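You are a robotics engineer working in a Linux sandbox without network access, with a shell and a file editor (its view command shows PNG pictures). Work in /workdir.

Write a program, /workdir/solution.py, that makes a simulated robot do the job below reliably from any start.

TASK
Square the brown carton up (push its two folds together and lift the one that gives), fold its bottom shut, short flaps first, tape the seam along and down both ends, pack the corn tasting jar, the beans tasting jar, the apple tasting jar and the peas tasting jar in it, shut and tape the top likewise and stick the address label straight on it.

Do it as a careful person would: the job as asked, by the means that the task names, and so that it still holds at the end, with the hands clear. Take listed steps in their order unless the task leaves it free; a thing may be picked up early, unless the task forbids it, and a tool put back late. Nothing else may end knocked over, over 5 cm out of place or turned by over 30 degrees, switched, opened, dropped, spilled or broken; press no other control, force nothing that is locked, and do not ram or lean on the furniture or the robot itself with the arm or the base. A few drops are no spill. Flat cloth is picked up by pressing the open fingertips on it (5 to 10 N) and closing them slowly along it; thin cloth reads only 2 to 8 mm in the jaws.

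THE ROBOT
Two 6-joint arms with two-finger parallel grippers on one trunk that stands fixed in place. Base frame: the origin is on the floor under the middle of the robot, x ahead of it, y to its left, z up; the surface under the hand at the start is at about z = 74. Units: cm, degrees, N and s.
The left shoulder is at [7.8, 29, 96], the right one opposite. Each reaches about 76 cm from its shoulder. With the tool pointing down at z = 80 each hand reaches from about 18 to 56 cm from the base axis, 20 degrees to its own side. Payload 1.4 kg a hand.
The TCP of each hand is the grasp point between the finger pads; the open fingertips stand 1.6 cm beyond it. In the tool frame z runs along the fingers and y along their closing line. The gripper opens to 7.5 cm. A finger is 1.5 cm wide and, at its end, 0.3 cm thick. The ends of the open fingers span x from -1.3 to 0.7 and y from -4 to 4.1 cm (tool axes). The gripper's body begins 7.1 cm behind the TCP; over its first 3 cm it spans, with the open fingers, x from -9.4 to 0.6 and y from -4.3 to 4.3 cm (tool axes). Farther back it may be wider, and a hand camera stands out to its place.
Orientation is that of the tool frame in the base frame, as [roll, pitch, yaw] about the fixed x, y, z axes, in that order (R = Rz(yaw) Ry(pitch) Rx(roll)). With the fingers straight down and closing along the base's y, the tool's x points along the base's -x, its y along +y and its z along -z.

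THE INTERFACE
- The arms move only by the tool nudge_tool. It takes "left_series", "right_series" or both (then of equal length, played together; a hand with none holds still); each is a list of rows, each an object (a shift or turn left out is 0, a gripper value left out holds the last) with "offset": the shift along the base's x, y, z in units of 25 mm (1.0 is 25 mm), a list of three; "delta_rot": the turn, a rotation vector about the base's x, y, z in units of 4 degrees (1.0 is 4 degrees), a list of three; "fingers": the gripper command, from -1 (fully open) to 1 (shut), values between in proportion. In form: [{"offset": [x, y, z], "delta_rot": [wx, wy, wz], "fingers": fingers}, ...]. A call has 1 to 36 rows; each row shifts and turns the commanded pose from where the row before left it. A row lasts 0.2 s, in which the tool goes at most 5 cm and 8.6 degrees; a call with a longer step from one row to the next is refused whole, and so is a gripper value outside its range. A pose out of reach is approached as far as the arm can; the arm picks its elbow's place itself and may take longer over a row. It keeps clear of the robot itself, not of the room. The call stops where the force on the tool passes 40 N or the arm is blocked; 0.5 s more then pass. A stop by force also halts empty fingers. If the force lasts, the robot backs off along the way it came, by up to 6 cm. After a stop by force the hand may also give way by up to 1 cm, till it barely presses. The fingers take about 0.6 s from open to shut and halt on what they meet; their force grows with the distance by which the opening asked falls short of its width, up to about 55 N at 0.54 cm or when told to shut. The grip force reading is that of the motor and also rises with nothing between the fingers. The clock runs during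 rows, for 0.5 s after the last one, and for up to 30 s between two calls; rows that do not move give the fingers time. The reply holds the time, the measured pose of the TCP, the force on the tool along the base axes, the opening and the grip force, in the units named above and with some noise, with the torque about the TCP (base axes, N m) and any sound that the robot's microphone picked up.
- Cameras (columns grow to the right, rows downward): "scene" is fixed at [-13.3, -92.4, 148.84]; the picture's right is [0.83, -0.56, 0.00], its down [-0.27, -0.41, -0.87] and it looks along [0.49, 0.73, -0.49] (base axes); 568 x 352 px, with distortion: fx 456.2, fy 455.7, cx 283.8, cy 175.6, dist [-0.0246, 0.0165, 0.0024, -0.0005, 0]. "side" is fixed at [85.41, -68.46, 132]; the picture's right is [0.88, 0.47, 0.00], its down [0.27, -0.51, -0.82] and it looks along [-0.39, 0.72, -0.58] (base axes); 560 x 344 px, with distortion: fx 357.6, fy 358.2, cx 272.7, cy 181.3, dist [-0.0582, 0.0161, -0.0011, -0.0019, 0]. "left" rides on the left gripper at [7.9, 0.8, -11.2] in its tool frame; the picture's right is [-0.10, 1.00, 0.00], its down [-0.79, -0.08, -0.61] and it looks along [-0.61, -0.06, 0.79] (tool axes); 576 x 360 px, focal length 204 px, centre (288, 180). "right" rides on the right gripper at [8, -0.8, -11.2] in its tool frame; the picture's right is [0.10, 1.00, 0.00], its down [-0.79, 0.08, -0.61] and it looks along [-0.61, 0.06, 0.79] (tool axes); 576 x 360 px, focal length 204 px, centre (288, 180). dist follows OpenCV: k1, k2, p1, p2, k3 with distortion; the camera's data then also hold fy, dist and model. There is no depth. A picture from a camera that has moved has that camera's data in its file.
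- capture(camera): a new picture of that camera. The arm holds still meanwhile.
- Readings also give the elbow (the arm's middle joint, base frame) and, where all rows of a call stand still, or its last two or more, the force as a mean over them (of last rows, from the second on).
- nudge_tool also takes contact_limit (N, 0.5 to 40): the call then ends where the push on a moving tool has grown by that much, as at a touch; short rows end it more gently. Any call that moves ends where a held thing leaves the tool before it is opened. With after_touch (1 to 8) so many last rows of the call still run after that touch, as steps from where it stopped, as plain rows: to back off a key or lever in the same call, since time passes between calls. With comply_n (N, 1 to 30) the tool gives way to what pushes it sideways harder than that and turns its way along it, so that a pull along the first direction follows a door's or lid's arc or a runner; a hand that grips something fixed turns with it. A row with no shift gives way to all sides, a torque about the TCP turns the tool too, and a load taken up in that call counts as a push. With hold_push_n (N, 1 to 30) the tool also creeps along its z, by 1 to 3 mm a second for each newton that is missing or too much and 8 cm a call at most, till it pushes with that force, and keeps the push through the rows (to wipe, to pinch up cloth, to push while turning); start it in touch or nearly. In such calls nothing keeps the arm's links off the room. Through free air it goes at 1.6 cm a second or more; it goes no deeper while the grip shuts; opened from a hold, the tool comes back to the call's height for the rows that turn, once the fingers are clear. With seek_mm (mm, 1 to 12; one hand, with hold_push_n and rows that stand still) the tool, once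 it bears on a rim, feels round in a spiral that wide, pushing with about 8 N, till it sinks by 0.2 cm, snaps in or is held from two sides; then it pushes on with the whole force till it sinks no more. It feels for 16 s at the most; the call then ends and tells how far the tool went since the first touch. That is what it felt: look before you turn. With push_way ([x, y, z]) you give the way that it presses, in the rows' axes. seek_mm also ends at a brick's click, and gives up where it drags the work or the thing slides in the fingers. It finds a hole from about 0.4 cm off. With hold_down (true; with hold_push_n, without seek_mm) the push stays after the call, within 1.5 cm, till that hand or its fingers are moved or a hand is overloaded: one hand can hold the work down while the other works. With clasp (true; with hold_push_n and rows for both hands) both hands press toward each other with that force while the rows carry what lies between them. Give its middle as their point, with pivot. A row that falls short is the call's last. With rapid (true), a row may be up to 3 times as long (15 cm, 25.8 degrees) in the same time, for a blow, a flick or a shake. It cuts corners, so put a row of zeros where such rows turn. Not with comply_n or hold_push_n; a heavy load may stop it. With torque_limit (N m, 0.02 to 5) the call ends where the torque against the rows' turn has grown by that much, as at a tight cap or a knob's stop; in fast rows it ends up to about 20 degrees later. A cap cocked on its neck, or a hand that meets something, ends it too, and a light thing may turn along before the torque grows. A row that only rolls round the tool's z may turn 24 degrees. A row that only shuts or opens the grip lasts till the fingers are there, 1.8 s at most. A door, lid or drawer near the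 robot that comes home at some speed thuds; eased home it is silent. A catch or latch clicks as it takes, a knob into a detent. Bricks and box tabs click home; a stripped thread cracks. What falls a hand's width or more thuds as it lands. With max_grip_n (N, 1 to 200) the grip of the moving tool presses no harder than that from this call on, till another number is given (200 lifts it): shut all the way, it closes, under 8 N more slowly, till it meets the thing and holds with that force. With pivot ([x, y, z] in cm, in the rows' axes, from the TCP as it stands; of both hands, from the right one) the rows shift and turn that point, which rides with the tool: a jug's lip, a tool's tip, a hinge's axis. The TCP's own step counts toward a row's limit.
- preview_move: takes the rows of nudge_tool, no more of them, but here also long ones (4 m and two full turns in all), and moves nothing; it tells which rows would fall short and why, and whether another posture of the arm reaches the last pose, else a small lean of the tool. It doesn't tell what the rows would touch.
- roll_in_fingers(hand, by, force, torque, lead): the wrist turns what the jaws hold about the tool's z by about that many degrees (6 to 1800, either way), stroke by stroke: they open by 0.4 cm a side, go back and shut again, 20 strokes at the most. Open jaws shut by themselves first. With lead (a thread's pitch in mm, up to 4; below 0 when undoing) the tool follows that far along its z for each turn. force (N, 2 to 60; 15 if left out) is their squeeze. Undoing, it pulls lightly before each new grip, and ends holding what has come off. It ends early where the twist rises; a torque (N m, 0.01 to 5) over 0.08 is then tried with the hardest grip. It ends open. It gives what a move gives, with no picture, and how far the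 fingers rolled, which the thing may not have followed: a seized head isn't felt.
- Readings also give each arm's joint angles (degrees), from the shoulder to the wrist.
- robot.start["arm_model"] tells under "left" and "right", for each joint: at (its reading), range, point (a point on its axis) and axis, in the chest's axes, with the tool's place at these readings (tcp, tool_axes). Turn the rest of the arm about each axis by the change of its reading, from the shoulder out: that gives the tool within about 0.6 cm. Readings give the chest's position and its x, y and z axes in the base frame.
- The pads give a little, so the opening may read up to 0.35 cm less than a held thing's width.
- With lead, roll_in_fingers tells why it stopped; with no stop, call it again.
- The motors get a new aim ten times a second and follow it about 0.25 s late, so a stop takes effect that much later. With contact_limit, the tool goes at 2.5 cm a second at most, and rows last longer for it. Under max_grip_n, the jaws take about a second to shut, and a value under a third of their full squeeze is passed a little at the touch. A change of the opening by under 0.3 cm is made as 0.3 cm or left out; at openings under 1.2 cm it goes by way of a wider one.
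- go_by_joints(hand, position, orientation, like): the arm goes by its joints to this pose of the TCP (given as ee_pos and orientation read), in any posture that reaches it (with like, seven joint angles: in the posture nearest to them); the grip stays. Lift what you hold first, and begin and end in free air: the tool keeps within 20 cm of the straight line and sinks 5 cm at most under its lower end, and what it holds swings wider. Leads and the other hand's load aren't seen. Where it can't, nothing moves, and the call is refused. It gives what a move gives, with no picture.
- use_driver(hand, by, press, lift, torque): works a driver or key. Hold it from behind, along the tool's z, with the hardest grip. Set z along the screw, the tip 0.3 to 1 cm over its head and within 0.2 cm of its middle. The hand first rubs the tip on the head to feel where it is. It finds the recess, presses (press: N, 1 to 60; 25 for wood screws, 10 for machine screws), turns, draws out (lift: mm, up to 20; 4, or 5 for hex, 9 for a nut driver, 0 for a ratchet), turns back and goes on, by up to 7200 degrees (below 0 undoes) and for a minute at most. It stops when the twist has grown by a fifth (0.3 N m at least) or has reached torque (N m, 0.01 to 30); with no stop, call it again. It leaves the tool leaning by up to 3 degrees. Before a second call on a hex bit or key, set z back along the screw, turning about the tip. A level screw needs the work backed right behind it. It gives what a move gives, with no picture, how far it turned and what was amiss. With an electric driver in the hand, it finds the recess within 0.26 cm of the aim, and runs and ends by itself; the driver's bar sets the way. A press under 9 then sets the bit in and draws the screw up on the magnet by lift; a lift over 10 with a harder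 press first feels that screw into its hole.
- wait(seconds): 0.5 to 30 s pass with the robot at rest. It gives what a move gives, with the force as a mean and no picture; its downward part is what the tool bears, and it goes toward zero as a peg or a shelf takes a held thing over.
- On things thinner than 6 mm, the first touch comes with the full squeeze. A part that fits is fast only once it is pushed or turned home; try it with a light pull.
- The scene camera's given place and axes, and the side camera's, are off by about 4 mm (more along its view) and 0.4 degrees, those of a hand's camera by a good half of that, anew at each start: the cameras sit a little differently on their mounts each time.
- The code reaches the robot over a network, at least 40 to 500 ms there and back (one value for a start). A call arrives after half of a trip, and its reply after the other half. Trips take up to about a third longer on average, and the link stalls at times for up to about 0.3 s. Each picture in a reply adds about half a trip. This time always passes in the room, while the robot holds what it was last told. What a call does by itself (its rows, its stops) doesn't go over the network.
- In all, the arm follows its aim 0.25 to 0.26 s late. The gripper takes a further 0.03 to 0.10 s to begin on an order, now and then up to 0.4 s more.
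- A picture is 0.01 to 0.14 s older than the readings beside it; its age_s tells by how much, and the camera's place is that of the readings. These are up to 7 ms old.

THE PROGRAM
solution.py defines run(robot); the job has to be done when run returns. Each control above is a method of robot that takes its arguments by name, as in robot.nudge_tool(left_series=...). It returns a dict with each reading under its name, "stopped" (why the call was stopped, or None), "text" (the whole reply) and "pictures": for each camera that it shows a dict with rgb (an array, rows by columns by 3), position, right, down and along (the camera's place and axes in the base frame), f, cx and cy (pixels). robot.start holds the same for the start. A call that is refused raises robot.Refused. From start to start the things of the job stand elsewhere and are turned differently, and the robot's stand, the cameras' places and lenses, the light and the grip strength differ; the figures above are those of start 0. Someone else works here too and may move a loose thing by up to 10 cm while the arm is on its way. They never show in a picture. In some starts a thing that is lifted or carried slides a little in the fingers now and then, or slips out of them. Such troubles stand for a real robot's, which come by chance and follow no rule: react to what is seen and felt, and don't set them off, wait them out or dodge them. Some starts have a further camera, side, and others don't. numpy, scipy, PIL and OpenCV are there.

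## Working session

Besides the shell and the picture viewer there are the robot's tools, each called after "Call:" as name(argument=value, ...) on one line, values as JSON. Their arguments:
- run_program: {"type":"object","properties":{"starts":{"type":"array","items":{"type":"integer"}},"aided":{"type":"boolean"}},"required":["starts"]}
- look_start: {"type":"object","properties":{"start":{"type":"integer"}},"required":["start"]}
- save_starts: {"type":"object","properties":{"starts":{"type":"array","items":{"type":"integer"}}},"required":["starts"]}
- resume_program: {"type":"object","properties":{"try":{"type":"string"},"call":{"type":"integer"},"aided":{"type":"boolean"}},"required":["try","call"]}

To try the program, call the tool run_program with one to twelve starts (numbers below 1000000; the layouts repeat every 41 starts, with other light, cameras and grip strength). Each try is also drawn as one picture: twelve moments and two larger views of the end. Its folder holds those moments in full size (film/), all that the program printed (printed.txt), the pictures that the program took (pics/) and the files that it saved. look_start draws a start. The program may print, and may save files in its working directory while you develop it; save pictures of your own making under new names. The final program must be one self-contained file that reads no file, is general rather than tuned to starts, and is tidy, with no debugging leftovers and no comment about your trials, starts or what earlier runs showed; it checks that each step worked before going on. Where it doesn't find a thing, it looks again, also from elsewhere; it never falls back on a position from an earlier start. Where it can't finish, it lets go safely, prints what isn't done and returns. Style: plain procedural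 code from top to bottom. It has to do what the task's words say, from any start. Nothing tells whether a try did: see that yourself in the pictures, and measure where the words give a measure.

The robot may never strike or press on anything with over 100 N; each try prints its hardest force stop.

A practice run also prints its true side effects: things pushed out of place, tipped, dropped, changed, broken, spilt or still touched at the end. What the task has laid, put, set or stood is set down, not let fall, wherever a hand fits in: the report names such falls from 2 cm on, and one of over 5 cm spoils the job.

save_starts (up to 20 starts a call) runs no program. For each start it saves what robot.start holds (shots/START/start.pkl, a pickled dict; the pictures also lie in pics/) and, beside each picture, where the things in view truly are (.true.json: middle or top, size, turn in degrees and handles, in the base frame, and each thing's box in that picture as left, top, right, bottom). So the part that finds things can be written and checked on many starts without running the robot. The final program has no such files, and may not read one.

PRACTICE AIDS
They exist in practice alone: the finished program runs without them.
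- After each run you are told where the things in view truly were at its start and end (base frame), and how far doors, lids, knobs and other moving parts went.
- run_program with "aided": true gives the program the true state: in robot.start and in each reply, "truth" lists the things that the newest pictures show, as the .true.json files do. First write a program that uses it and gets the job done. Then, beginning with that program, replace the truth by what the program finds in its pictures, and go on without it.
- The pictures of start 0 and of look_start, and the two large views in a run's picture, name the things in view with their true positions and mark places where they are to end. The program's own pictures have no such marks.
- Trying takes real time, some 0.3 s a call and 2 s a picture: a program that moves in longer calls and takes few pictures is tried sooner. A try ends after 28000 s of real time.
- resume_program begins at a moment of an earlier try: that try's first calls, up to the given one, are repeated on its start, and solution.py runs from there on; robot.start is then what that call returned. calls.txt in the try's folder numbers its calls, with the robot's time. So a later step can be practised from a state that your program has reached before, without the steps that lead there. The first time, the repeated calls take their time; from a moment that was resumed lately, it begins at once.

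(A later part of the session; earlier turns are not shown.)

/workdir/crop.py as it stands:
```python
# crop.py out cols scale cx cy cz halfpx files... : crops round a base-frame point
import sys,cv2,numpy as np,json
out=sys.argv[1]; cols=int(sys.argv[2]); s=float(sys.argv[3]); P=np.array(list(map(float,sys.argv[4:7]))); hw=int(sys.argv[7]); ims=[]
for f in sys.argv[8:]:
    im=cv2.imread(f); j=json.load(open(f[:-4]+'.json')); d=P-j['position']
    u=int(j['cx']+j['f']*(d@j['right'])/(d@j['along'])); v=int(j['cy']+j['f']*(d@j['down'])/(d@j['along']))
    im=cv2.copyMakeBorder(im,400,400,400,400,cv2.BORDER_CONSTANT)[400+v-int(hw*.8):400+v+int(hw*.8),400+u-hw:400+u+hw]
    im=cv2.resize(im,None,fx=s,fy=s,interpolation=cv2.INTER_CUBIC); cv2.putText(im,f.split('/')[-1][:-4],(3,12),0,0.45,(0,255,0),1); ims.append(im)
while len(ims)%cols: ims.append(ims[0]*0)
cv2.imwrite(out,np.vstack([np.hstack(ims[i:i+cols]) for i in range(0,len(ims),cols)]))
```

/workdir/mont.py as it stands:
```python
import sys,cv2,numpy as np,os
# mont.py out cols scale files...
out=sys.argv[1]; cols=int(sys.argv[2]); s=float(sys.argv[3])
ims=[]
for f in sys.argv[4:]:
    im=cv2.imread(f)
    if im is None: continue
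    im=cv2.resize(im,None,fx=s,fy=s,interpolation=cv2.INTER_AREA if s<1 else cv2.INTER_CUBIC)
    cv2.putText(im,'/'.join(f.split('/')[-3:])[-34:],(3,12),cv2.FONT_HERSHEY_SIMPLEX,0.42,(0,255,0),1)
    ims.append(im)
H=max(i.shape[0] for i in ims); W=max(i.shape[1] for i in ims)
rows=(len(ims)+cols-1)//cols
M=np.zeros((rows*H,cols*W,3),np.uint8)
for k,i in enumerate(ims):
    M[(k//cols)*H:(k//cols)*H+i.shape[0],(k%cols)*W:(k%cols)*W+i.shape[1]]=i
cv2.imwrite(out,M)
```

Call:
resume_program(try="039_start13", call=235, aided=true)

```text
start 13: the program ran to its end; ended at 345 s after 41 calls; force stops 0; side effects: gift back bottom is still touched; gift front bottom is still touched; gift gun is still touched; picture: runs/040_start13/film.png
truly, at the start (base frame, cm): brown carton middle [32.4, 1.0, 74.2], turned -92.0 degrees; corn tasting jar middle [22.3, 36.4, 77.9], turned -96.0 degrees; brown carton inside top [28.4, 1.1, 81.1], turned -92.0 degrees; beans tasting jar middle [21.3, 27.4, 77.9], turned -96.0 degrees; apple tasting jar middle [30.9, 35.4, 77.9], turned -96.0 degrees; peas tasting jar middle [29.9, 26.5, 77.9], turned -96.0 degrees; address label middle [45.7, 21.6, 81.5], turned -101.0 degrees; brown carton left bottom flap middle [24.9, 4.0, 74.8], turned to 0.0 degrees (shut 90.0, open 0.0); brown carton left wall middle [32.5, 3.7, 74.8], turned to 2.0 degrees (shut 90.0, open 0.0); brown carton front bottom flap middle [24.4, 1.3, 74.2], turned to 0.0 degrees (shut 90.0, open 0.0); brown carton left top flap middle [40.1, 3.4, 74.8], turned to 0.0 degrees (shut 90.0, open 0.0); brown carton back bottom flap middle [23.9, -12.2, 75.0], turned to 0.0 degrees (shut 90.0, open 0.0); brown carton back wall middle [31.9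, -12.5, 75.0], turned to 178.0 degrees (shut 90.0, open 0.0); brown carton front top flap middle [40.4, 0.7, 74.2], turned to 0.0 degrees (shut 90.0, open 0.0); tasting jar board middle [26.1, 31.4, 74.4], turned -96.0 degrees; brown carton back top flap middle [39.9, -12.8, 75.0], turned to 0.0 degrees (shut 90.0, open 0.0)
truly, at the end (base frame, cm): brown carton middle [47.6, -4.4, 85.4], turned -180.0 degrees; corn tasting jar middle [22.3, 36.4, 77.9], turned -96.0 degrees; brown carton inside top [47.7, -11.3, 89.4], turned -180.0 degrees; beans tasting jar middle [21.3, 27.4, 77.9], turned -96.0 degrees; apple tasting jar middle [30.9, 35.4, 77.9], turned -96.0 degrees; peas tasting jar middle [29.9, 26.5, 77.9], turned -96.0 degrees; address label middle [45.7, 21.6, 81.5], turned -101.0 degrees; brown carton right bottom flap middle [41.2, -11.5, 89.4], turned to 92.8 degrees (shut 90.0, open 0.0); brown carton right wall middle [37.7, -11.4, 85.4], turned to 87.6 degrees (shut 90.0, open 0.0); brown carton back bottom flap middle [47.2, -14.8, 89.9], turned to 90.4 degrees (shut 90.0, open 0.0); red tape gun middle [46.0, -11.4, 110.5], turned -8.0 degrees; brown carton front bottom flap middle [47.7, -7.8, 89.9], turned to 90.3 degrees (shut 90.0, open 0.0); brown carton back wall middle [47.2, -18.3, 85.4], turned to 92.4 degrees (shut 90.0, open 0.0); brown carton right top flap middle [37.7, -11.4, 77.8], turned to -0.0 degrees (shut 90.0, open 0.0); brown carton left bottom flap middle [53.7, -11.1, 89.4], turned to 93.4 degrees (shut 90.0, open 0.0); brown carton back top flap middle [47.2, -18.1, 77.4], turned to 2.8 degrees (shut 90.0, open 0.0)
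truly, parts that move: brown carton left bottom flap turns from 90 (shut) to 0 (open) degrees: 0 at the start, 0 to 93.5 on the way, 93.4 at the end; brown carton left wall turns from 90 (shut) to 0 (open) degrees: 2 at the start, 2 to 2 on the way, 2 at the end; brown carton front bottom flap turns from 90 (shut) to 0 (open) degrees: 0 at the start, 0 to 90.5 on the way, 90.3 at the end; brown carton left top flap turns from 90 (shut) to 0 (open) degrees: 0 at the start, 0 to 0 on the way, 0 at the end; brown carton back bottom flap turns from 90 (shut) to 0 (open) degrees: 0 at the start, 0 to 90.4 on the way, 90.4 at the end; brown carton back wall turns from 90 (shut) to 0 (open) degrees: 178 at the start, 92.4 to 178 on the way, 92.4 at the end; brown carton front top flap turns from 90 (shut) to 0 (open) degrees: 0 at the start, 0 to 0.2 on the way, 0.2 at the end; brown carton back top flap turns from 90 (shut) to 0 (open) degrees: 0 at the start, 0 to 3.7 on the way, 2.8 at the end
start [58.8, -11.5, 100.3] r p[ 54.9 -10.  105.6] F[-2.  0. -5.] [0.09, 0.19, 0.02] L [ 0.9 -0.2  8. ] []
in [58.5, -11.5, 100.5] r p[ 54.5 -10.  105.7] F[ 3. -0. -3.] [0.07, 0.02, -0.01] L [ 0.4 -0.1  8. ] []
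in [58.1, -11.5, 100.7] r p[ 54.  -10.1 105.9] F[ 4. -1. -3.] [0.13, -0.12, -0.03] L [0.3 0.4 8.4] []
in [57.7, -11.5, 101.0] r p[ 53.4 -10.  106. ] F[ 5.  1. -3.] [0.1, -0.22, -0.03] L [0.6 0.1 8.7] []
in [57.3, -11.5, 101.2] r p[ 52.9 -10.  106.1] F[ 6.  0. -3.] [0.12, -0.3, -0.04] L [-0.2 -0.6  9.4] []
wall O [ 47.1 -11.5  85.7] a [-1.    0.   -0.04] c [ 0.04 -0.   -1.  ] sh 87 B: l94 r93 f90 b90 T: r0 b4
up [57.0, -11.5, 102.2] r p[ 52.7 -10.  107.3] F[ 3. -0. -6.] [0.12, -0.19, 0.03] L [ 0.2 -0.8  9.5] []
up [56.9, -11.5, 103.7] r p[ 52.6 -10.  108.8] F[ 4. -0. -4.] [0.08, -0.17, 0.02] L [0.2 0.2 7.4] []
up [56.8, -11.6, 105.3] r p[ 52.6 -10.  110.3] F[-1.  0. -5.] [0.03, -0.13, 0.03] L [ 0.  -0.3  7.8] []
up [56.2, -11.5, 106.4] r p[ 52.3 -10.  111.6] F[-3. -0. -6.] [0.0, 0.19, -0.01] L [ 0.3 -0.5  7.7] []
edge O [ 47.4 -11.3  85.4] a [-1.   -0.01 -0.  ] c [ 0.  0. -1.] sh 88 B: l93 r93 f90 b90 T: r0 b3
along [54.2, -11.5, 106.4] r p[ 50.4 -10.  111.7] F[ 2. -1. -4.] [0.1, 0.22, 0.0] L [0.3 0.  8.3] []
along [52.1, -11.4, 106.4] r p[ 48.2 -10.  111.7] F[ 2. -1. -2.] [0.04, 0.2, 0.0] L [ 0.1 -1.2  7.9] []
along [50.1, -11.4, 106.4] r p[ 46.2 -10.  111.7] F[ 1.  0. -3.] [0.1, 0.2, 0.0] L [-0.7  0.2  8.1] []
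along [48.0, -11.4, 106.4] r p[ 44.2  -9.9 111.7] F[ 3. -0. -2.] [0.01, 0.21, 0.02] L [-0.1 -0.2  8. ] []
along [46.2, -11.5, 106.5] r p[ 42.3 -10.  111.7] F[ 4. -1. -4.] [0.05, 0.12, 0.02] L [-1.3 -0.3  8.4] []
mid O [ 47.4 -11.3  85.4] a [-1.   -0.01 -0.  ] c [ 0.  0. -1.] sh 88 B: l93 r93 f90 b90 T: r0 b3
lift [46.1, -11.4, 108.5] r p[ 42.3 -10.  113.7] F[-1.  0. -4.] [0.08, 0.19, 0.01] L [1.2 0.4 7.9] []
lift [46.0, -11.4, 110.5] r p[ 42.2 -10.  115.7] F[-2.  1. -6.] [0.05, 0.15, -0.02] L [ 0.1 -0.3  8.2] []
```

```bash
cd /workdir && P=runs/040_start13/pics; F=($(ls $P/*.png)); echo ${F[@]##*/}; n=${#F[@]}; python mont.py tmp/a.png 2 1.15 ${F[11]} ${F[16]} ${F[$((n-3))]} ${F[$((n-2))]}
```

```text
283_right.png 285_right.png 287_right.png 289_right.png 291_right.png 292_scene.png 293_side.png 295_right.png 297_right.png 299_right.png 301_right.png 302_scene.png 303_side.png 305_right.png 307_right.png 309_right.png 311_right.png 313_right.png 314_scene.png 315_side.png 317_right.png 319_right.png 320_scene.png 321_side.png
```

View /workdir/tmp/a.png

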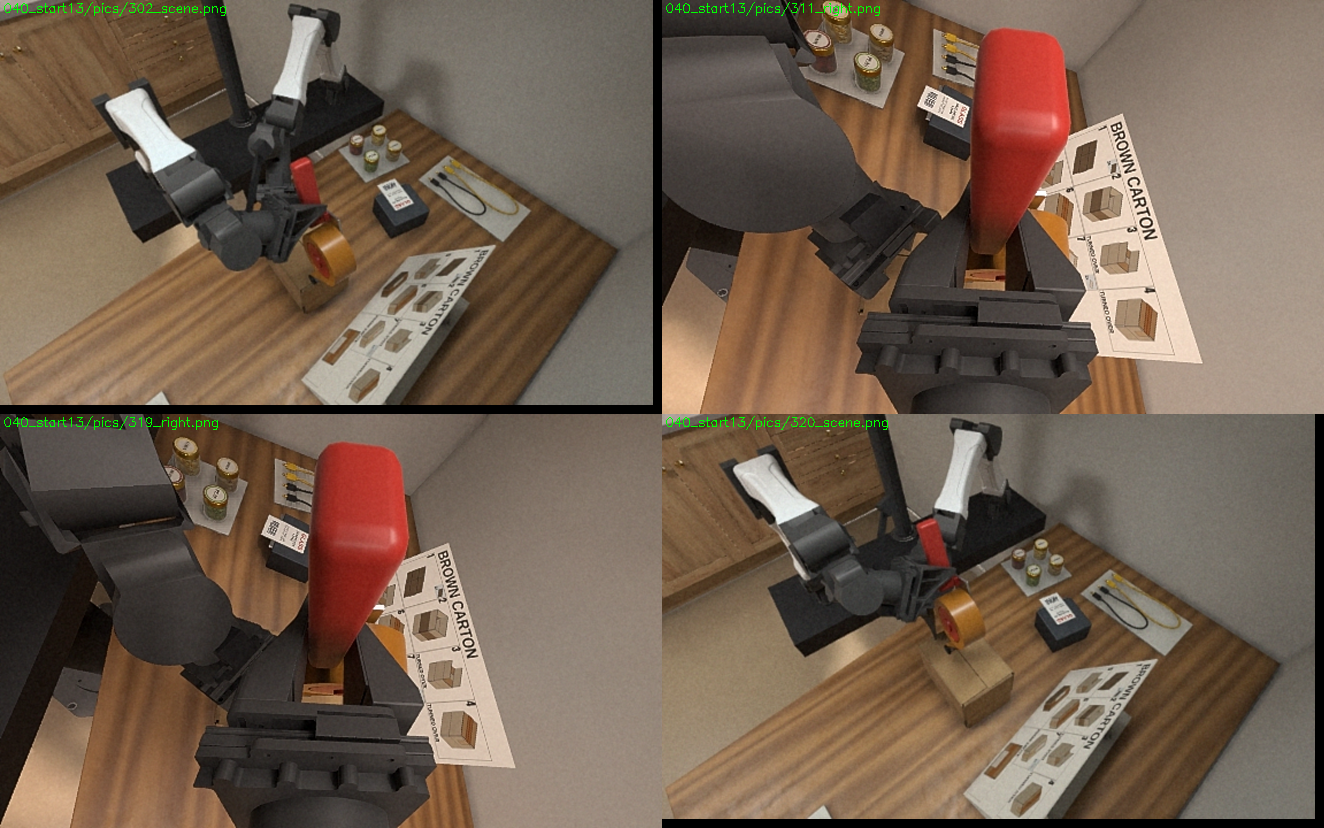

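```bash
cd /workdir && P=runs/040_start13/pics; python crop.py tmp/a.png 3 3.6 53 -11 91 55 $P/292_scene.png $P/302_scene.png $P/314_scene.png $P/320_scene.png $P/315_side.png $P/321_side.png
```

```text
(no output)
```

View /workdir/tmp/a.png

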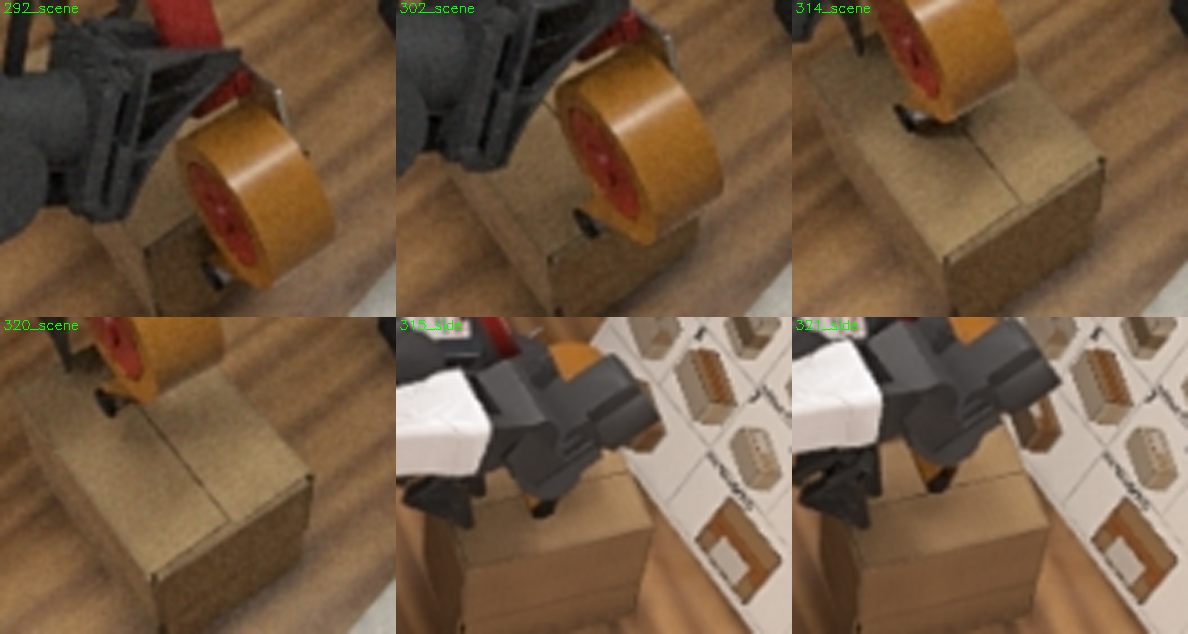

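```bash
cd /workdir && for r in 016 017 018 019 020 021; do echo $r $(ls runs/${r}_start13/pics/*.png | xargs -n1 basename | tr '\n' ' '); done; ls tmp/*.png | tr '\n' ' '; ls pics | head
```

```text
016 033_scene.png 035_right.png 037_right.png 040_right.png 042_right.png 051_right.png 052_side.png 053_scene.png
017 034_scene.png 038_right.png 047_right.png 048_side.png 049_scene.png
018 052_left.png 054_left.png 056_left.png 059_left.png
019 040_right.png 043_right.png 045_right.png
020 007_scene.png
021 007_scene.png 013_right.png 021_side.png 022_left.png 025_left.png 033_left.png 034_side.png 039_left.png 040_side.png 041_scene.png
tmp/a.png tmp/b.png 
```

```bash
cd /workdir && R=runs; python mont.py tmp/a.png 3 0.8 $R/016_start13/pics/035_right.png $R/016_start13/pics/037_right.png $R/016_start13/pics/040_right.png $R/018_start13/pics/052_left.png $R/018_start13/pics/054_left.png $R/018_start13/pics/056_left.png $R/018_start13/pics/059_left.png $R/021_start13/pics/025_left.png $R/021_start13/pics/033_left.png
```

```text
(no output)
```

View /workdir/tmp/a.png

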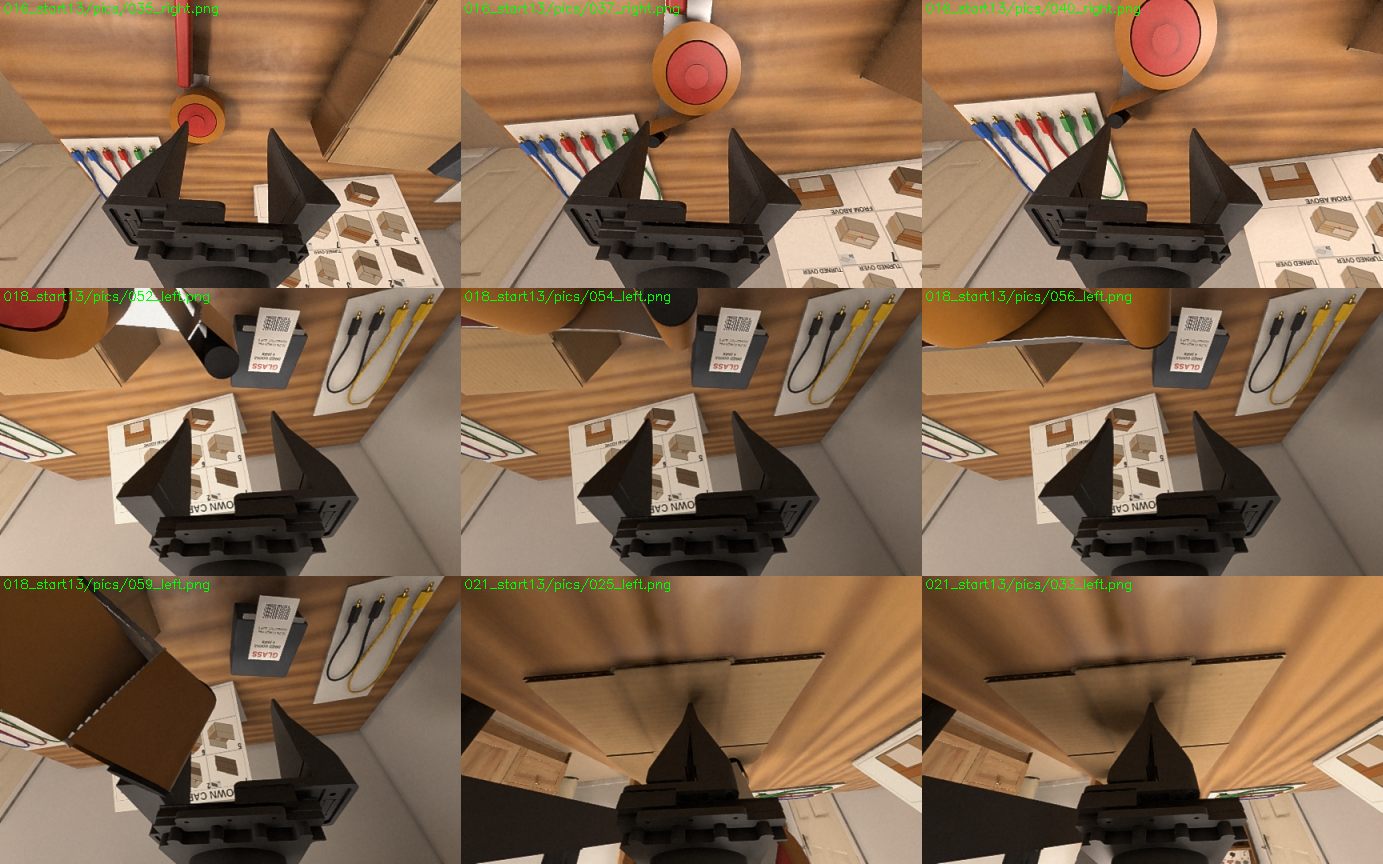

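```bash
cd /workdir && ls && cat lib.py && cat kin.py && cat k2.py
```

```text
__pycache__
crop.py
dry.py
geo.py
jac.py
k1.py
k2.py
kin.py
lg.py
lib.py
mont.py
pics
runs
shots
solution.py
start0
tmp
tr.py
up.py
vis.py
import numpy as np, time, pickle, cv2
from kin import *
np.set_printoptions(precision=2,suppress=True,linewidth=160)
LOG=[]; TL=[]
S={'robot':None,'r':None,'cmd':{},'n':0}
def init(robot):
    S['robot']=robot; S['r']=robot.start
    if 'left_ee_pos' not in robot.start: S['r']=robot.wait(seconds=0.5)
    for h in ('left','right'): S['cmd'][h]=pose(h)
def pose(h,r=None):
    r=r or S['r']
    return np.array(r[h+'_ee_pos']), Rot.from_euler('xyz', r[h+'_orientation'], degrees=True).as_matrix()
def force(h): return np.array(S['r'][h+'_force'])
def path(start,ways,step,turn):
    out=[]; p0,R0=start
    for p,R in ways:
        p=p0 if p is None else np.asarray(p,float); R=R0 if R is None else R
        w=Rot.from_matrix(R@R0.T).as_rotvec()
        n=max(1,int(np.ceil(max(np.linalg.norm(p-p0)/step,np.linalg.norm(w)/D/turn)-1e-6)))
        for k in range(1,n+1): out.append((p0+(p-p0)*k/n,Rot.from_rotvec(w*k/n).as_matrix()@R0))
        p0,R0=p,R
    return out
def play(paths,fingers=None,**kw):
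    "paths: hand -> list of poses, one a row"
    fingers=fingers or {}
    n=max(len(v) for v in paths.values())
    for h,v in paths.items():
        m=[ik(h,p,R)[1] for p,R in v]
        if min(m)<-0.5:
            k=int(np.argmin(m)); raise RuntimeError('reach %s row %d/%d %s q %s'%(h,k,len(v),v[k][0],ik(h,*v[k])[0]))
    for a in range(0,n,36):
        args={}
        for h,v in paths.items():
            rows=[]; p0,R0=S['cmd'][h]
            for k in range(a,min(n,a+36)):
                p,R=v[min(k,len(v)-1)]
                row={'offset':((p-p0)/2.5).tolist(),'delta_rot':(Rot.from_matrix(R@R0.T).as_rotvec()/D/4).tolist()}
                if h in fingers: row['fingers']=float(fingers[h])
                rows.append(row); p0,R0=p,R
            args[h+'_series']=rows; S['cmd'][h]=(p0,R0)
        S['r']=S['robot'].nudge_tool(**args,**kw)
        LOG.append({'r':{k:v for k,v in S['r'].items() if k not in('pictures','text')},'cmd':dict(S['cmd']),'kw':kw}); pickle.dump(LOG,open('log.pkl','wb'))
        extra=[l for l in S['r']['text'].split('\n') if not l.startswith(('left_','right_','clock','chest','stopped')) and 'joints allow' not in l]
        if extra: print('  NOTE',S['r']['clock'],str(extra)[:200])
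        if S['r']['stopped']:
            if 'as much as was asked' not in S['r']['stopped']: print('STOP',S['r']['clock'],S['r']['stopped'][:110])
            for h in paths: S['cmd'][h]=pose(h)
            break
    return S['r']
def jpath(h,start,ways,step=4.0,turn=8.0):
    out=[]; q0=ik(h,*start)[0]; p0,R0=start
    for p,R in ways:
        p=p0 if p is None else np.asarray(p,float); R=R0 if R is None else R
        q,m=ik(h,p,R)
        if m<0: raise RuntimeError('jreach %s %s %s'%(h,p,q))
        P=[fk(h,q0+(q-q0)*t)[:2] for t in np.linspace(0,1,21)]
        d=max(max(np.linalg.norm(a[0]-b[0])/step,Rot.from_matrix(a[1]@b[1].T).magnitude()/D/turn) for a,b in zip(P,P[1:]))*20
        n=max(1,int(np.ceil(d)))
        out+=[fk(h,q0+(q-q0)*k/n)[:2] for k in range(1,n+1)]
        q0,p0,R0=q,p,R
    return out
def jgo(f=None,step=4.0,turn=8.0,**ways):
    return play({h:jpath(h,S['cmd'][h],w,step,turn) for h,w in ways.items()},f)
def go(h,*ways,step=3.0,turn=8.0,f=None,**kw):
    return play({h:path(S['cmd'][h],ways,step,turn)},{h:f} if f is not None else None,**kw)
def both(lw,rw,step=3.0,turn=8.0,f=None,**kw):
    return play({'left':path(S['cmd']['left'],lw,step,turn),'right':path(S['cmd']['right'],rw,step,turn)},f,**kw)
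def grip(h,f,n=4,**kw):
    return play({h:[S['cmd'][h]]*n},{h:f},**kw)
def cap(c):
    r=S['robot'].capture(camera=c); S['truth']={t['name'].replace('brown carton ',''):t for t in r.get('truth',[])}
    SEEN.update(S['truth']); TL.append((S['r']['clock'],dict(SEEN))); pickle.dump(TL,open('truthlog.pkl','wb')); pickle.dump(SEEN,open('truth.pkl','wb'))
    return r['pictures'][c]
def truth():
    return {t['name'].replace('brown carton ',''):t for t in S['r'].get('truth',[])}
def show(tag,h):
    p,R=pose(h); c,Rc=S['cmd'][h]
    print(tag,h,'t',S['r']['clock'],'p',p,'err',p-c,Rot.from_matrix(R@Rc.T).as_rotvec()/D,'F',force(h),'w',S['r'][h+'_grip_width'],S['r'][h+'_grip_force'])
SEEN={}
def upd():
    for t in S['r'].get('truth',[]): SEEN[t['name'].replace('brown carton ','')]=t
def cstate(tag='',cam=None):
    if cam: cap(cam); T=S['truth']
    else: T=truth()
    s=' '.join(''.join(w[0] for w in n.split())+'=%d'%t['now'] for n,t in sorted(T.items()) if 'now' in t)
    c=T.get('brown carton'); i=T.get('inside')
    print(tag,s,'| C',c and (c['centre'],c['yaw'],c['tilt']),'in',i and (i['top'],i['yaw']))
    return T
def touch(h,d,n=5,step=0.4):
    p,R=S['cmd'][h]
    r=go(h,(p+np.array(d),R),step=step,contact_limit=n)
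    return r['stopped']
def rel(h,d,**kw):
    return go(h,(S['cmd'][h][0]+np.array(d,float),None),**kw)
def brief(h): return '%s p%s F%s'%(h[0],np.round(pose(h)[0],1),np.round(force(h),0))
Z=np.array([0,0,1.])
def ang():
    T=truth(); return ([T[n]['now'] if n!='back wall' else round(180-T[n]['now'],1) for n in ('left wall','right wall','back wall') if n in T]+[None])[0]
CS={'shear':90.}
def carton(tag='',cams=('scene','side'),T=None):
    "true middle O and axes (a: left to right wall, b: front to back wall, c: bottom to top) of the squared carton"
    if T is None:
        T={}
        for c in cams: cap(c); T.update(S['truth'])
    for n in ('left wall','right wall','back wall'):
        if n in T: CS['shear']=T[n]['now'] if n!='back wall' else 180-T[n]['now']
    k=np.cos(CS['shear']*D)*6.8; s=np.sin(CS['shear']*D)
    W={'front':(-k,-6.9*s,4.55),'back':(k,6.9*s,4.55),'left':(-9.7,0,4.2),'right':(9.7,0,4.2)}
    A=[];B=[]
    for w,(a,b,h) in W.items():
        n='brown carton' if w=='front' else w+' wall'
        if n in T: A.append([a,0,b]); B.append(T[n]['centre'])
        for e,sg in (('top',1),('bottom',-1)):
            n='%s %s flap'%(w,e)
            if n in T: A.append([a,sg*h,b]); B.append(T[n]['pivot'])
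    A=np.array(A);B=np.array(B)
    M=Rot.align_vectors(B-B.mean(0),A-A.mean(0))[0].as_matrix(); O=B.mean(0)-M@A.mean(0)
    fl=lambda e:' '.join(w[0]+'%d'%round(T['%s %s flap'%(w,e)]['now']) for w in ('left','right','front','back') if '%s %s flap'%(w,e) in T)
    print(tag,'O',O.round(1),'a',M[:,0].round(2),'c',M[:,1].round(2),'sh %.0f'%CS['shear'],'B:',fl('bottom'),'T:',fl('top'))
    CS.update(O=O,a=M[:,0],c=M[:,1],b=M[:,2],T=T)
    return O,M[:,0],M[:,2],M[:,1]
def az(v): return np.arctan2(v[1],v[0])/D
def dirn(a): return rz(a)[:,0]

def pick(h,fn,params,boxes=(),w=0.35,skip=0):
    "the parameters whose poses keep the best margin"
    import geo
    best=None
    for a in params:
        W=fn(*a); C,r,m,own=geo.balls(h,np.array([x[0] for x in W]),np.array([x[1] for x in W]),w)
        s=min(m.min()/5,own.min(),geo.gap(C[:,skip:],r[skip:],list(boxes)+geo.BODY).min())
        if best is None or s>best[0]: best=(s,a)
    print('pick',h,round(float(best[0]),1),best[1]); return best[1]
import numpy as np
from scipy.spatial.transform import Rotation as Rot
D=np.pi/180
def rx(a): return Rot.from_rotvec([a*D,0,0]).as_matrix()
def ry(a): return Rot.from_rotvec([0,a*D,0]).as_matrix()
def rz(a): return Rot.from_rotvec([0,0,a*D]).as_matrix()
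DOWN=np.diag([-1.,1,-1])
def tool(yaw=0,pitch=0,roll=0):
    "fingers down, spun by roll about the vertical, leaned forward by pitch, all headed by yaw"
    return rz(yaw)@ry(-pitch)@rz(roll)@DOWN
def fk_model(m,q):
    T=np.array(m['tcp']); R=np.array(m['tool_axes']).T
    pts=[np.array(p,float) for p in m['point']]
    for j in range(6,-1,-1):
        ax=np.array(m['axis'][j])
        if not ax.any(): continue
        M=Rot.from_rotvec(ax/np.linalg.norm(ax)*(q[j]-m['at'][j])*D).as_matrix()
        p=np.array(m['point'][j])
        T=p+M@(T-p); R=M@R
        for k in range(j+1,7): pts[k]=p+M@(pts[k]-p)
    return T+[0,0,96],R,[p+[0,0,96] for p in pts]
LIM=np.array([[-148,173],[-88,118],[2,175],[-88,88],[2,178],[-118,118]],float)
L1,L2,L3,L4,OFF=26.405,25.22,7.40,16.63,4.41
def ik(h,p,R):
    "joint angles (6) and margin to the limits in degrees; None if too far"
    s=1 if h=='right' else -1
    W=np.asarray(p)-L4*R[:,2]-OFF*R[:,0]
    d=W-np.array([6,-30*s,96])
    az=np.arctan2(d[1],d[0])
    u=np.array([np.cos(az),np.sin(az),0]); n=np.array([-u[1],u[0],0])
    z=R[:,2]
    zp=z-n*(z@n); zp/=np.linalg.norm(zp)
    P5=d-L3*zp
    r=P5@u-2.0; hh=P5[2]
    dist=np.hypot(r,hh)
    c=(dist**2-L1**2-L2**2)/(2*L1*L2)
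    if c>1: return None,-(dist-L1-L2)*5-1
    bend=np.arccos(max(c,-1))
    a1=np.arctan2(r,hh)-np.arctan2(L2*np.sin(bend),L1+L2*np.cos(bend))
    q2=a1/D; q4=bend/D+13.75
    pit=np.arctan2(zp@u,zp[2])/D%360
    q5=pit-q2-q4
    lean=np.arcsin(np.clip(z@n,-1,1))/D
    x0=np.cross(n,zp); y0=np.cross(z,x0)
    rol=np.arctan2(R[:,0]@y0,R[:,0]@x0)/D
    q=np.array([s*az/D,q2,q4,q5,90+s*lean*LS,s*rol])
    mg=min((q-LIM[:,0]).min(),(LIM[:,1]-q).min(),bend/D-8)
    return q,mg
LS=-1
def fk(h,q):
    "TCP, tool axes, and each joint's axis and a point on it"
    s=1 if h=='right' else -1
    A=rz(s*q[0]); n=A[:,1]
    p1=np.array([6,-30*s,96.]); p2=p1+2*A[:,0]
    p3=p2+L1*(A@ry(q[1]))[:,2]
    p4=p3+L2*(A@ry(q[1]+q[2]-13.75))[:,2]
    B=A@ry(q[1]+q[2]+q[3]); W=p4+L3*B[:,2]
    R=B@rx(s*(q[4]-90))@rz(s*q[5])
    p=W+L4*R[:,2]+OFF*R[:,0]
    return p,R,np.array([[0,0,s],n,n,n,s*B[:,0],s*R[:,2]]),np.array([p1,p2,p3,p4,W,W])
KQ=np.array([5,5,5,0.33,0.35,0.21])
def pressing(h,p,R,F,at=None):
    "the pose to command so that the tool stays at p,R while it pushes with F"
    q=ik(h,p,R)[0]
    if q is None: return p,R
    _,_,ax,pt=fk(h,q)
    at=p if at is None else at
    tau=np.einsum('ij,ij->i',ax,np.cross((at-pt)/100,F))
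    return fk(h,q+tau/KQ)[:2]
if __name__=='__main__':
    import pickle
    d=pickle.load(open('shots/0/start.pkl','rb'))
    for h in ['left','right']:
        m=d['arm_model'][h]
        for q in [m['at'],[10,30,0,80,40,60,50],[-20,50,0,60,-20,130,-100]]:
            p,R,_=fk_model(m,q)
            p2,R2=fk(h,np.delete(q,2))[:2]; print(h,q,np.round(ik(h,p,R)[0],1),np.round(p2-p,2),abs(R2-R).max())
from kin import *
Z=np.array([0,0,1.])
def gunpose(roller,phi,lam,beta,u=-6,w=-0.8):
    t=np.array([np.cos(phi*D),np.sin(phi*D),0])
    g1=-(Z*np.cos(lam*D)+t*np.sin(lam*D)); g2=-(t*np.cos(lam*D)-Z*np.sin(lam*D)); g3=np.cross(g1,g2)
    z=-g3*np.sin(beta*D)+g1*np.cos(beta*D); y=g2
    return roller-(14.2-u)*g1+3.2*g2+w*g3,np.c_[np.cross(y,z),y,z]
def rng(a):
    return '%3d..%3d'%(a[0],a[-1]) if a else '   --   '
if __name__=='__main__':
  for top in (83.7,90.5):
    for beta in (60,75,90):
        print('top',top,'beta',beta)
        for phi in range(120,241,15):
            t=np.array([np.cos(phi*D),np.sin(phi*D),0]); s=''
            for c in [(36,-8),(44,-12),(50,-18)]:
                c3=np.array([*c,top])
                f=lambda u,dz,lam: ik('right',*gunpose(c3+t*u+Z*dz,phi,lam,beta))[1]>2
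                a=[l for l in range(-30,91,5) if f(-10.9,-4,l) and f(-10,1.2,l)]
                b=[l for l in range(-30,91,5) if f(10.9,-4,l) and f(10,1.2,l)]
                s+=' | %s %s'%(rng(a),rng(b))
            print('  phi',phi,s)
```

```bash
cd /workdir && cat geo.py && cat runs/040_start13/solution.py && cat runs/039_start13/solution.py && ls runs
```

```text
import numpy as np
from scipy.spatial.transform import Rotation as Rot
from kin import D,rx,ry,rz,DOWN,tool,LIM,L1,L2,L3,L4,OFF,KQ
Z=np.array([0,0,1.])
SIDE={'left':-1,'right':1}
def dot(a,b): return (a*b).sum(-1)
def posture(h,p,R):
    "joint angles, margin to the limits, and shoulder, elbow, forearm end and wrist; works on stacks of poses"
    s=SIDE[h]; p=np.asarray(p,float)
    x,z=R[...,0],R[...,2]
    W=p-L4*z-OFF*x
    base=np.array([6,-30*s,96.]); d=W-base
    az=np.arctan2(d[...,1],d[...,0])
    u=np.stack([np.cos(az),np.sin(az),0*az],-1); n=np.cross(Z,u)
    zn=dot(z,n); zp=z-n*zn[...,None]; zp/=np.linalg.norm(zp,axis=-1,keepdims=True)+1e-9
    P5=W-L3*zp
    r=dot(P5-base,u)-2; hh=P5[...,2]-96; dist=np.hypot(r,hh)
    bend=np.arccos(np.clip((dist**2-L1**2-L2**2)/(2*L1*L2),-1,1))
    a1=np.arctan2(r,hh)-np.arctan2(L2*np.sin(bend),L1+L2*np.cos(bend))
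    q2=a1/D; q4=bend/D+13.75
    pit=np.arctan2(dot(zp,u),zp[...,2])/D%360
    x0=np.cross(n,zp); y0=np.cross(z,x0)
    q=np.stack([s*az/D,q2,q4,pit-q2-q4,90-s*np.arcsin(np.clip(zn,-1,1))/D,s*np.arctan2(dot(x,y0),dot(x,x0))/D],-1)
    m=np.minimum(np.minimum(q-LIM[:,0],LIM[:,1]-q).min(-1),(L1+L2-0.25-dist)*8)
    sh=base+2*u; el=sh+L1*(np.sin(a1)[...,None]*u+np.cos(a1)[...,None]*Z)
    return q,m,(sh,el,P5,W-6*x0)
def hand_balls(h,w):
    "centres in the tool frame and radii of balls that fill the hand; the first four are the fingertips"
    B=[]
    for x,y,z,r in [(-0.3,0.2,0.9,0.7),(-0.6,0.3,-0.5,1.0),(-0.2,0.6,-2.2,0.8),(-3.4,0.6,-2.2,1.1),(-0.3,1.0,-4.2,1.1),(-2.8,1.0,-4.2,1.2),(-5.4,1.0,-4.2,1.2),(-0.6,1.3,-6.2,1.3),(-4.4,1.3,-6.2,1.3),(-7.6,1.3,-6.2,1.3)]:
        B+=[(x,s*(w/2+y),z,r) for s in (1,-1)]
    B+=[(x,y,-8.6,1.6) for x in (-0.9,-4.4,-7.9) for y in (-3,0,3)]
    B+=[(-4.4,0,-12.5,3.3),(-4.4,0,-16.6,3.8),(2,0,-11.2,0.9),(5,0,-11.2,0.9),(7.9,-0.8*SIDE[h],-11.2,1.7)]
    B=np.array(B); return B[:,:3],B[:,3]
def balls(h,p,R,w=0):
    q,m,(sh,el,P5,W)=posture(h,p,R)
    c,r=hand_balls(h,w)
    C=np.asarray(p)[...,None,:]+np.einsum('...ij,nj->...ni',R,c)
    arm=np.stack([W]+[P5+(el-P5)*t for t in (0,0.25,0.5,0.75,1)],-2)
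    upper=np.stack([sh+(el-sh)*t for t in (-0.2,0,0.2,0.4,0.6)],-2)
    own=(np.linalg.norm(C[...,:,None,:]-upper[...,None,:,:],axis=-1)-r[:,None]-4.0).min((-1,-2))
    return np.concatenate([C,arm],-2),np.r_[r,[3.8]*6],m,own
def box(c,half,A=np.eye(3)): return np.asarray(c,float),np.asarray(half,float),A
def gap(C,r,boxes):
    g=np.full(C.shape[:-1],99.)
    for c,half,A in boxes:
        e=np.abs((C-c)@A)-half
        g=np.minimum(g,np.linalg.norm(np.maximum(e,0),axis=-1)+np.minimum(e.max(-1),0)-r)
    return g

BODY=[box([4,0,82],[11,43,5]),box([-4,0,115],[3.5,3.5,30])]
TABLE=[box([60,0,64],[60,120,10])]
def dirn(a): return np.array([np.cos(a*D),np.sin(a*D),0])
def flap_frame(O,yaw,k):
    "hinge middle and outward direction of upper flap k (0 far, 1 left, 2 near, 3 right)"
    o=dirn(yaw+90*k)
    return O+o*(6.9 if k%2 else 9.7)+Z*(4.55 if k%2 else 4.2),o
def carton_boxes(O,yaw,angles):
    B=[]
    for k in range(4):
        H,o=flap_frame(O,yaw,k); e=np.cross(Z,o); half=9.7 if k%2 else 6.9
        B.append(box([*H[:2],(H[2]+74)/2],[0.2,half,(H[2]-74)/2],np.c_[o,e,Z]))
        if angles[k] is not None:
            f=np.cos(angles[k]*D)*Z-np.sin(angles[k]*D)*o
            B.append(box(H+3.4*f,[0.2,half-0.2,3.4],np.c_[np.cross(e,f),e,f]))
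    return B
def attitudes(azs,leans,rolls):
    K=[(a,l,r) for l in leans for a in (azs if l else azs[:1]) for r in rolls]
    return np.array([tool(*k) for k in K]),K
def rate(h,tips,scenes,Rs,w=0,skip=4,reach=1.3):
    "for each attitude: its worst clearance in cm (joint margins count 5 degrees a cm), and its balls"
    R=np.broadcast_to(Rs[:,None],(len(Rs),len(tips),3,3)) if Rs.ndim==3 else Rs
    C,r,m,own=balls(h,np.asarray(tips)-reach*R[...,2],R,w)
    g=np.stack([gap(C[:,k,skip:],r[skip:],s+BODY).min(-1) for k,s in enumerate(scenes)],1)
    return np.minimum(np.minimum(g,own),m/5).min(1),C,r
def pair(L,Rr,n=40):
    (sl,Cl,rl),(sr,Cr,rr)=L,Rr
    best=(-99,0,0)
    for i in np.argsort(-sl)[:n]:
        for j in np.argsort(-sr)[:n]:
            s=min(sl[i],sr[j])
            if s+0.1*(sl[i]+sr[j])<=best[0]: break
            d=(np.linalg.norm(Cl[i][:,:,None]-Cr[j][:,None],axis=-1)-rl[:,None]-rr).min()
            best=max(best,(min(s,d/1.5)+0.1*(sl[i]+sr[j]),i,j))
    return best
def on_flap(O,yaw,k,t,r=5.0,e=0):
    H,o=flap_frame(O,yaw,k)
    return H+e*np.cross(Z,o)+r*(np.cos(t*D)*Z-np.sin(t*D)*o)+0.6*(np.cos(t*D)*o+np.sin(t*D)*Z)
def pinch_pose(O,yaw,k,t,psi,flip,e,r=4.8):
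    "TCP and axes of a hand that pinches flap k folded by t, leaning by psi along the hinge"
    H,o=flap_frame(O,yaw,k); u=np.cross(Z,o); f=np.cos(t*D)*Z-np.sin(t*D)*o
    z=-f*np.cos(psi*D)+u*np.sin(psi*D); y=np.cross(u,f)*flip
    return H+e*u+r*f,np.c_[np.cross(y,z),y,z]
import sys; sys.path.insert(0,'/workdir')
from lib import *
from k2 import gunpose
def run(robot):
    init(robot)
    def look(tag,cams=('right',)):
        for c in cams: cap(c); g=S['truth'].get('red tape gun')
        print(tag,g and g['centre'],brief('right'),S['r']['right_wrist_torque'],'L',force('left'),[n for n in S['truth'] if ('tape' in n or 'seam' in n) and 'gun' not in n])
    rel('left',[0,0,-0.7]); rel('right',[0,1.0,0]); look('start')
    for k in range(4): rel('right',[-0.7,0,0],step=0.3); look('in')
    carton('wall')
    for k in range(4): rel('right',[0,0,1.5],step=0.3); look('up')
    carton('edge')
    for k in range(5): rel('right',[-2,0,0],step=0.4); look('along')
    carton('mid')
    for k in range(2): rel('right',[0,0,2],step=0.4); look('lift')
    cap('scene'); cap('side')
import sys; sys.path.insert(0,'/workdir')
from lib import *
from k2 import gunpose
def run(robot):
    init(robot)
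    rel('left',[0,0,-0.6]); O,a,b,c=carton('held'); print(force('left'))
    c=np.array([40.4,-43.9,76.9]); A=rz(-4)
    h=c+A@[-6,-1.85,-0.8]; R=tool(-4,30)
    jgo(right=[([32,-36,92],R),(h-R[:,2]*10,R)],f={'right':-0.3})
    go('right',(h,None),step=1.5); grip('right',1,6,max_grip_n=200); rel('right',Z*18,step=2)
    top=90.1; phi=180; t=dirn(phi); C=np.array([O[0],O[1],top])
    def G(s,dz,lam): return gunpose(C+t*s+Z*(dz+0.0),phi,lam,60)
    jgo(right=[([30,-36,104],None),G(-13,7,35)],turn=6); go('right',G(-13,-3,25),step=1)
    def look(tag,cams=('side','scene')):
        for c in cams: cap(c); g=S['truth'].get('red tape gun'); g and print(' gun',c,g['centre'],g['yaw'],g['tilt'],end='')
        print(); print(tag,brief('right'),S['r']['right_wrist_torque'],brief('left'),[n for n in S['truth'] if 'tape' in n or 'seam' in n])
    look('before',('side','scene','right','left'))
    carton('before')
003_start0
004_start0
005_start13
006_start13
007_start13
008_start13
009_start13
010_start13
011_start13
012_start13
013_start13
014_start13
015_start13
016_start13
017_start13
018_start13
019_start13
020_start13
021_start13
022_start13
023_start13
024_start13
025_start13
026_start13
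027_start13
028_start13
029_start13
030_start13
031_start13
032_start13
033_start13
034_start13
035_start13
036_start13
037_start13
038_start13
039_start13
040_start13
```

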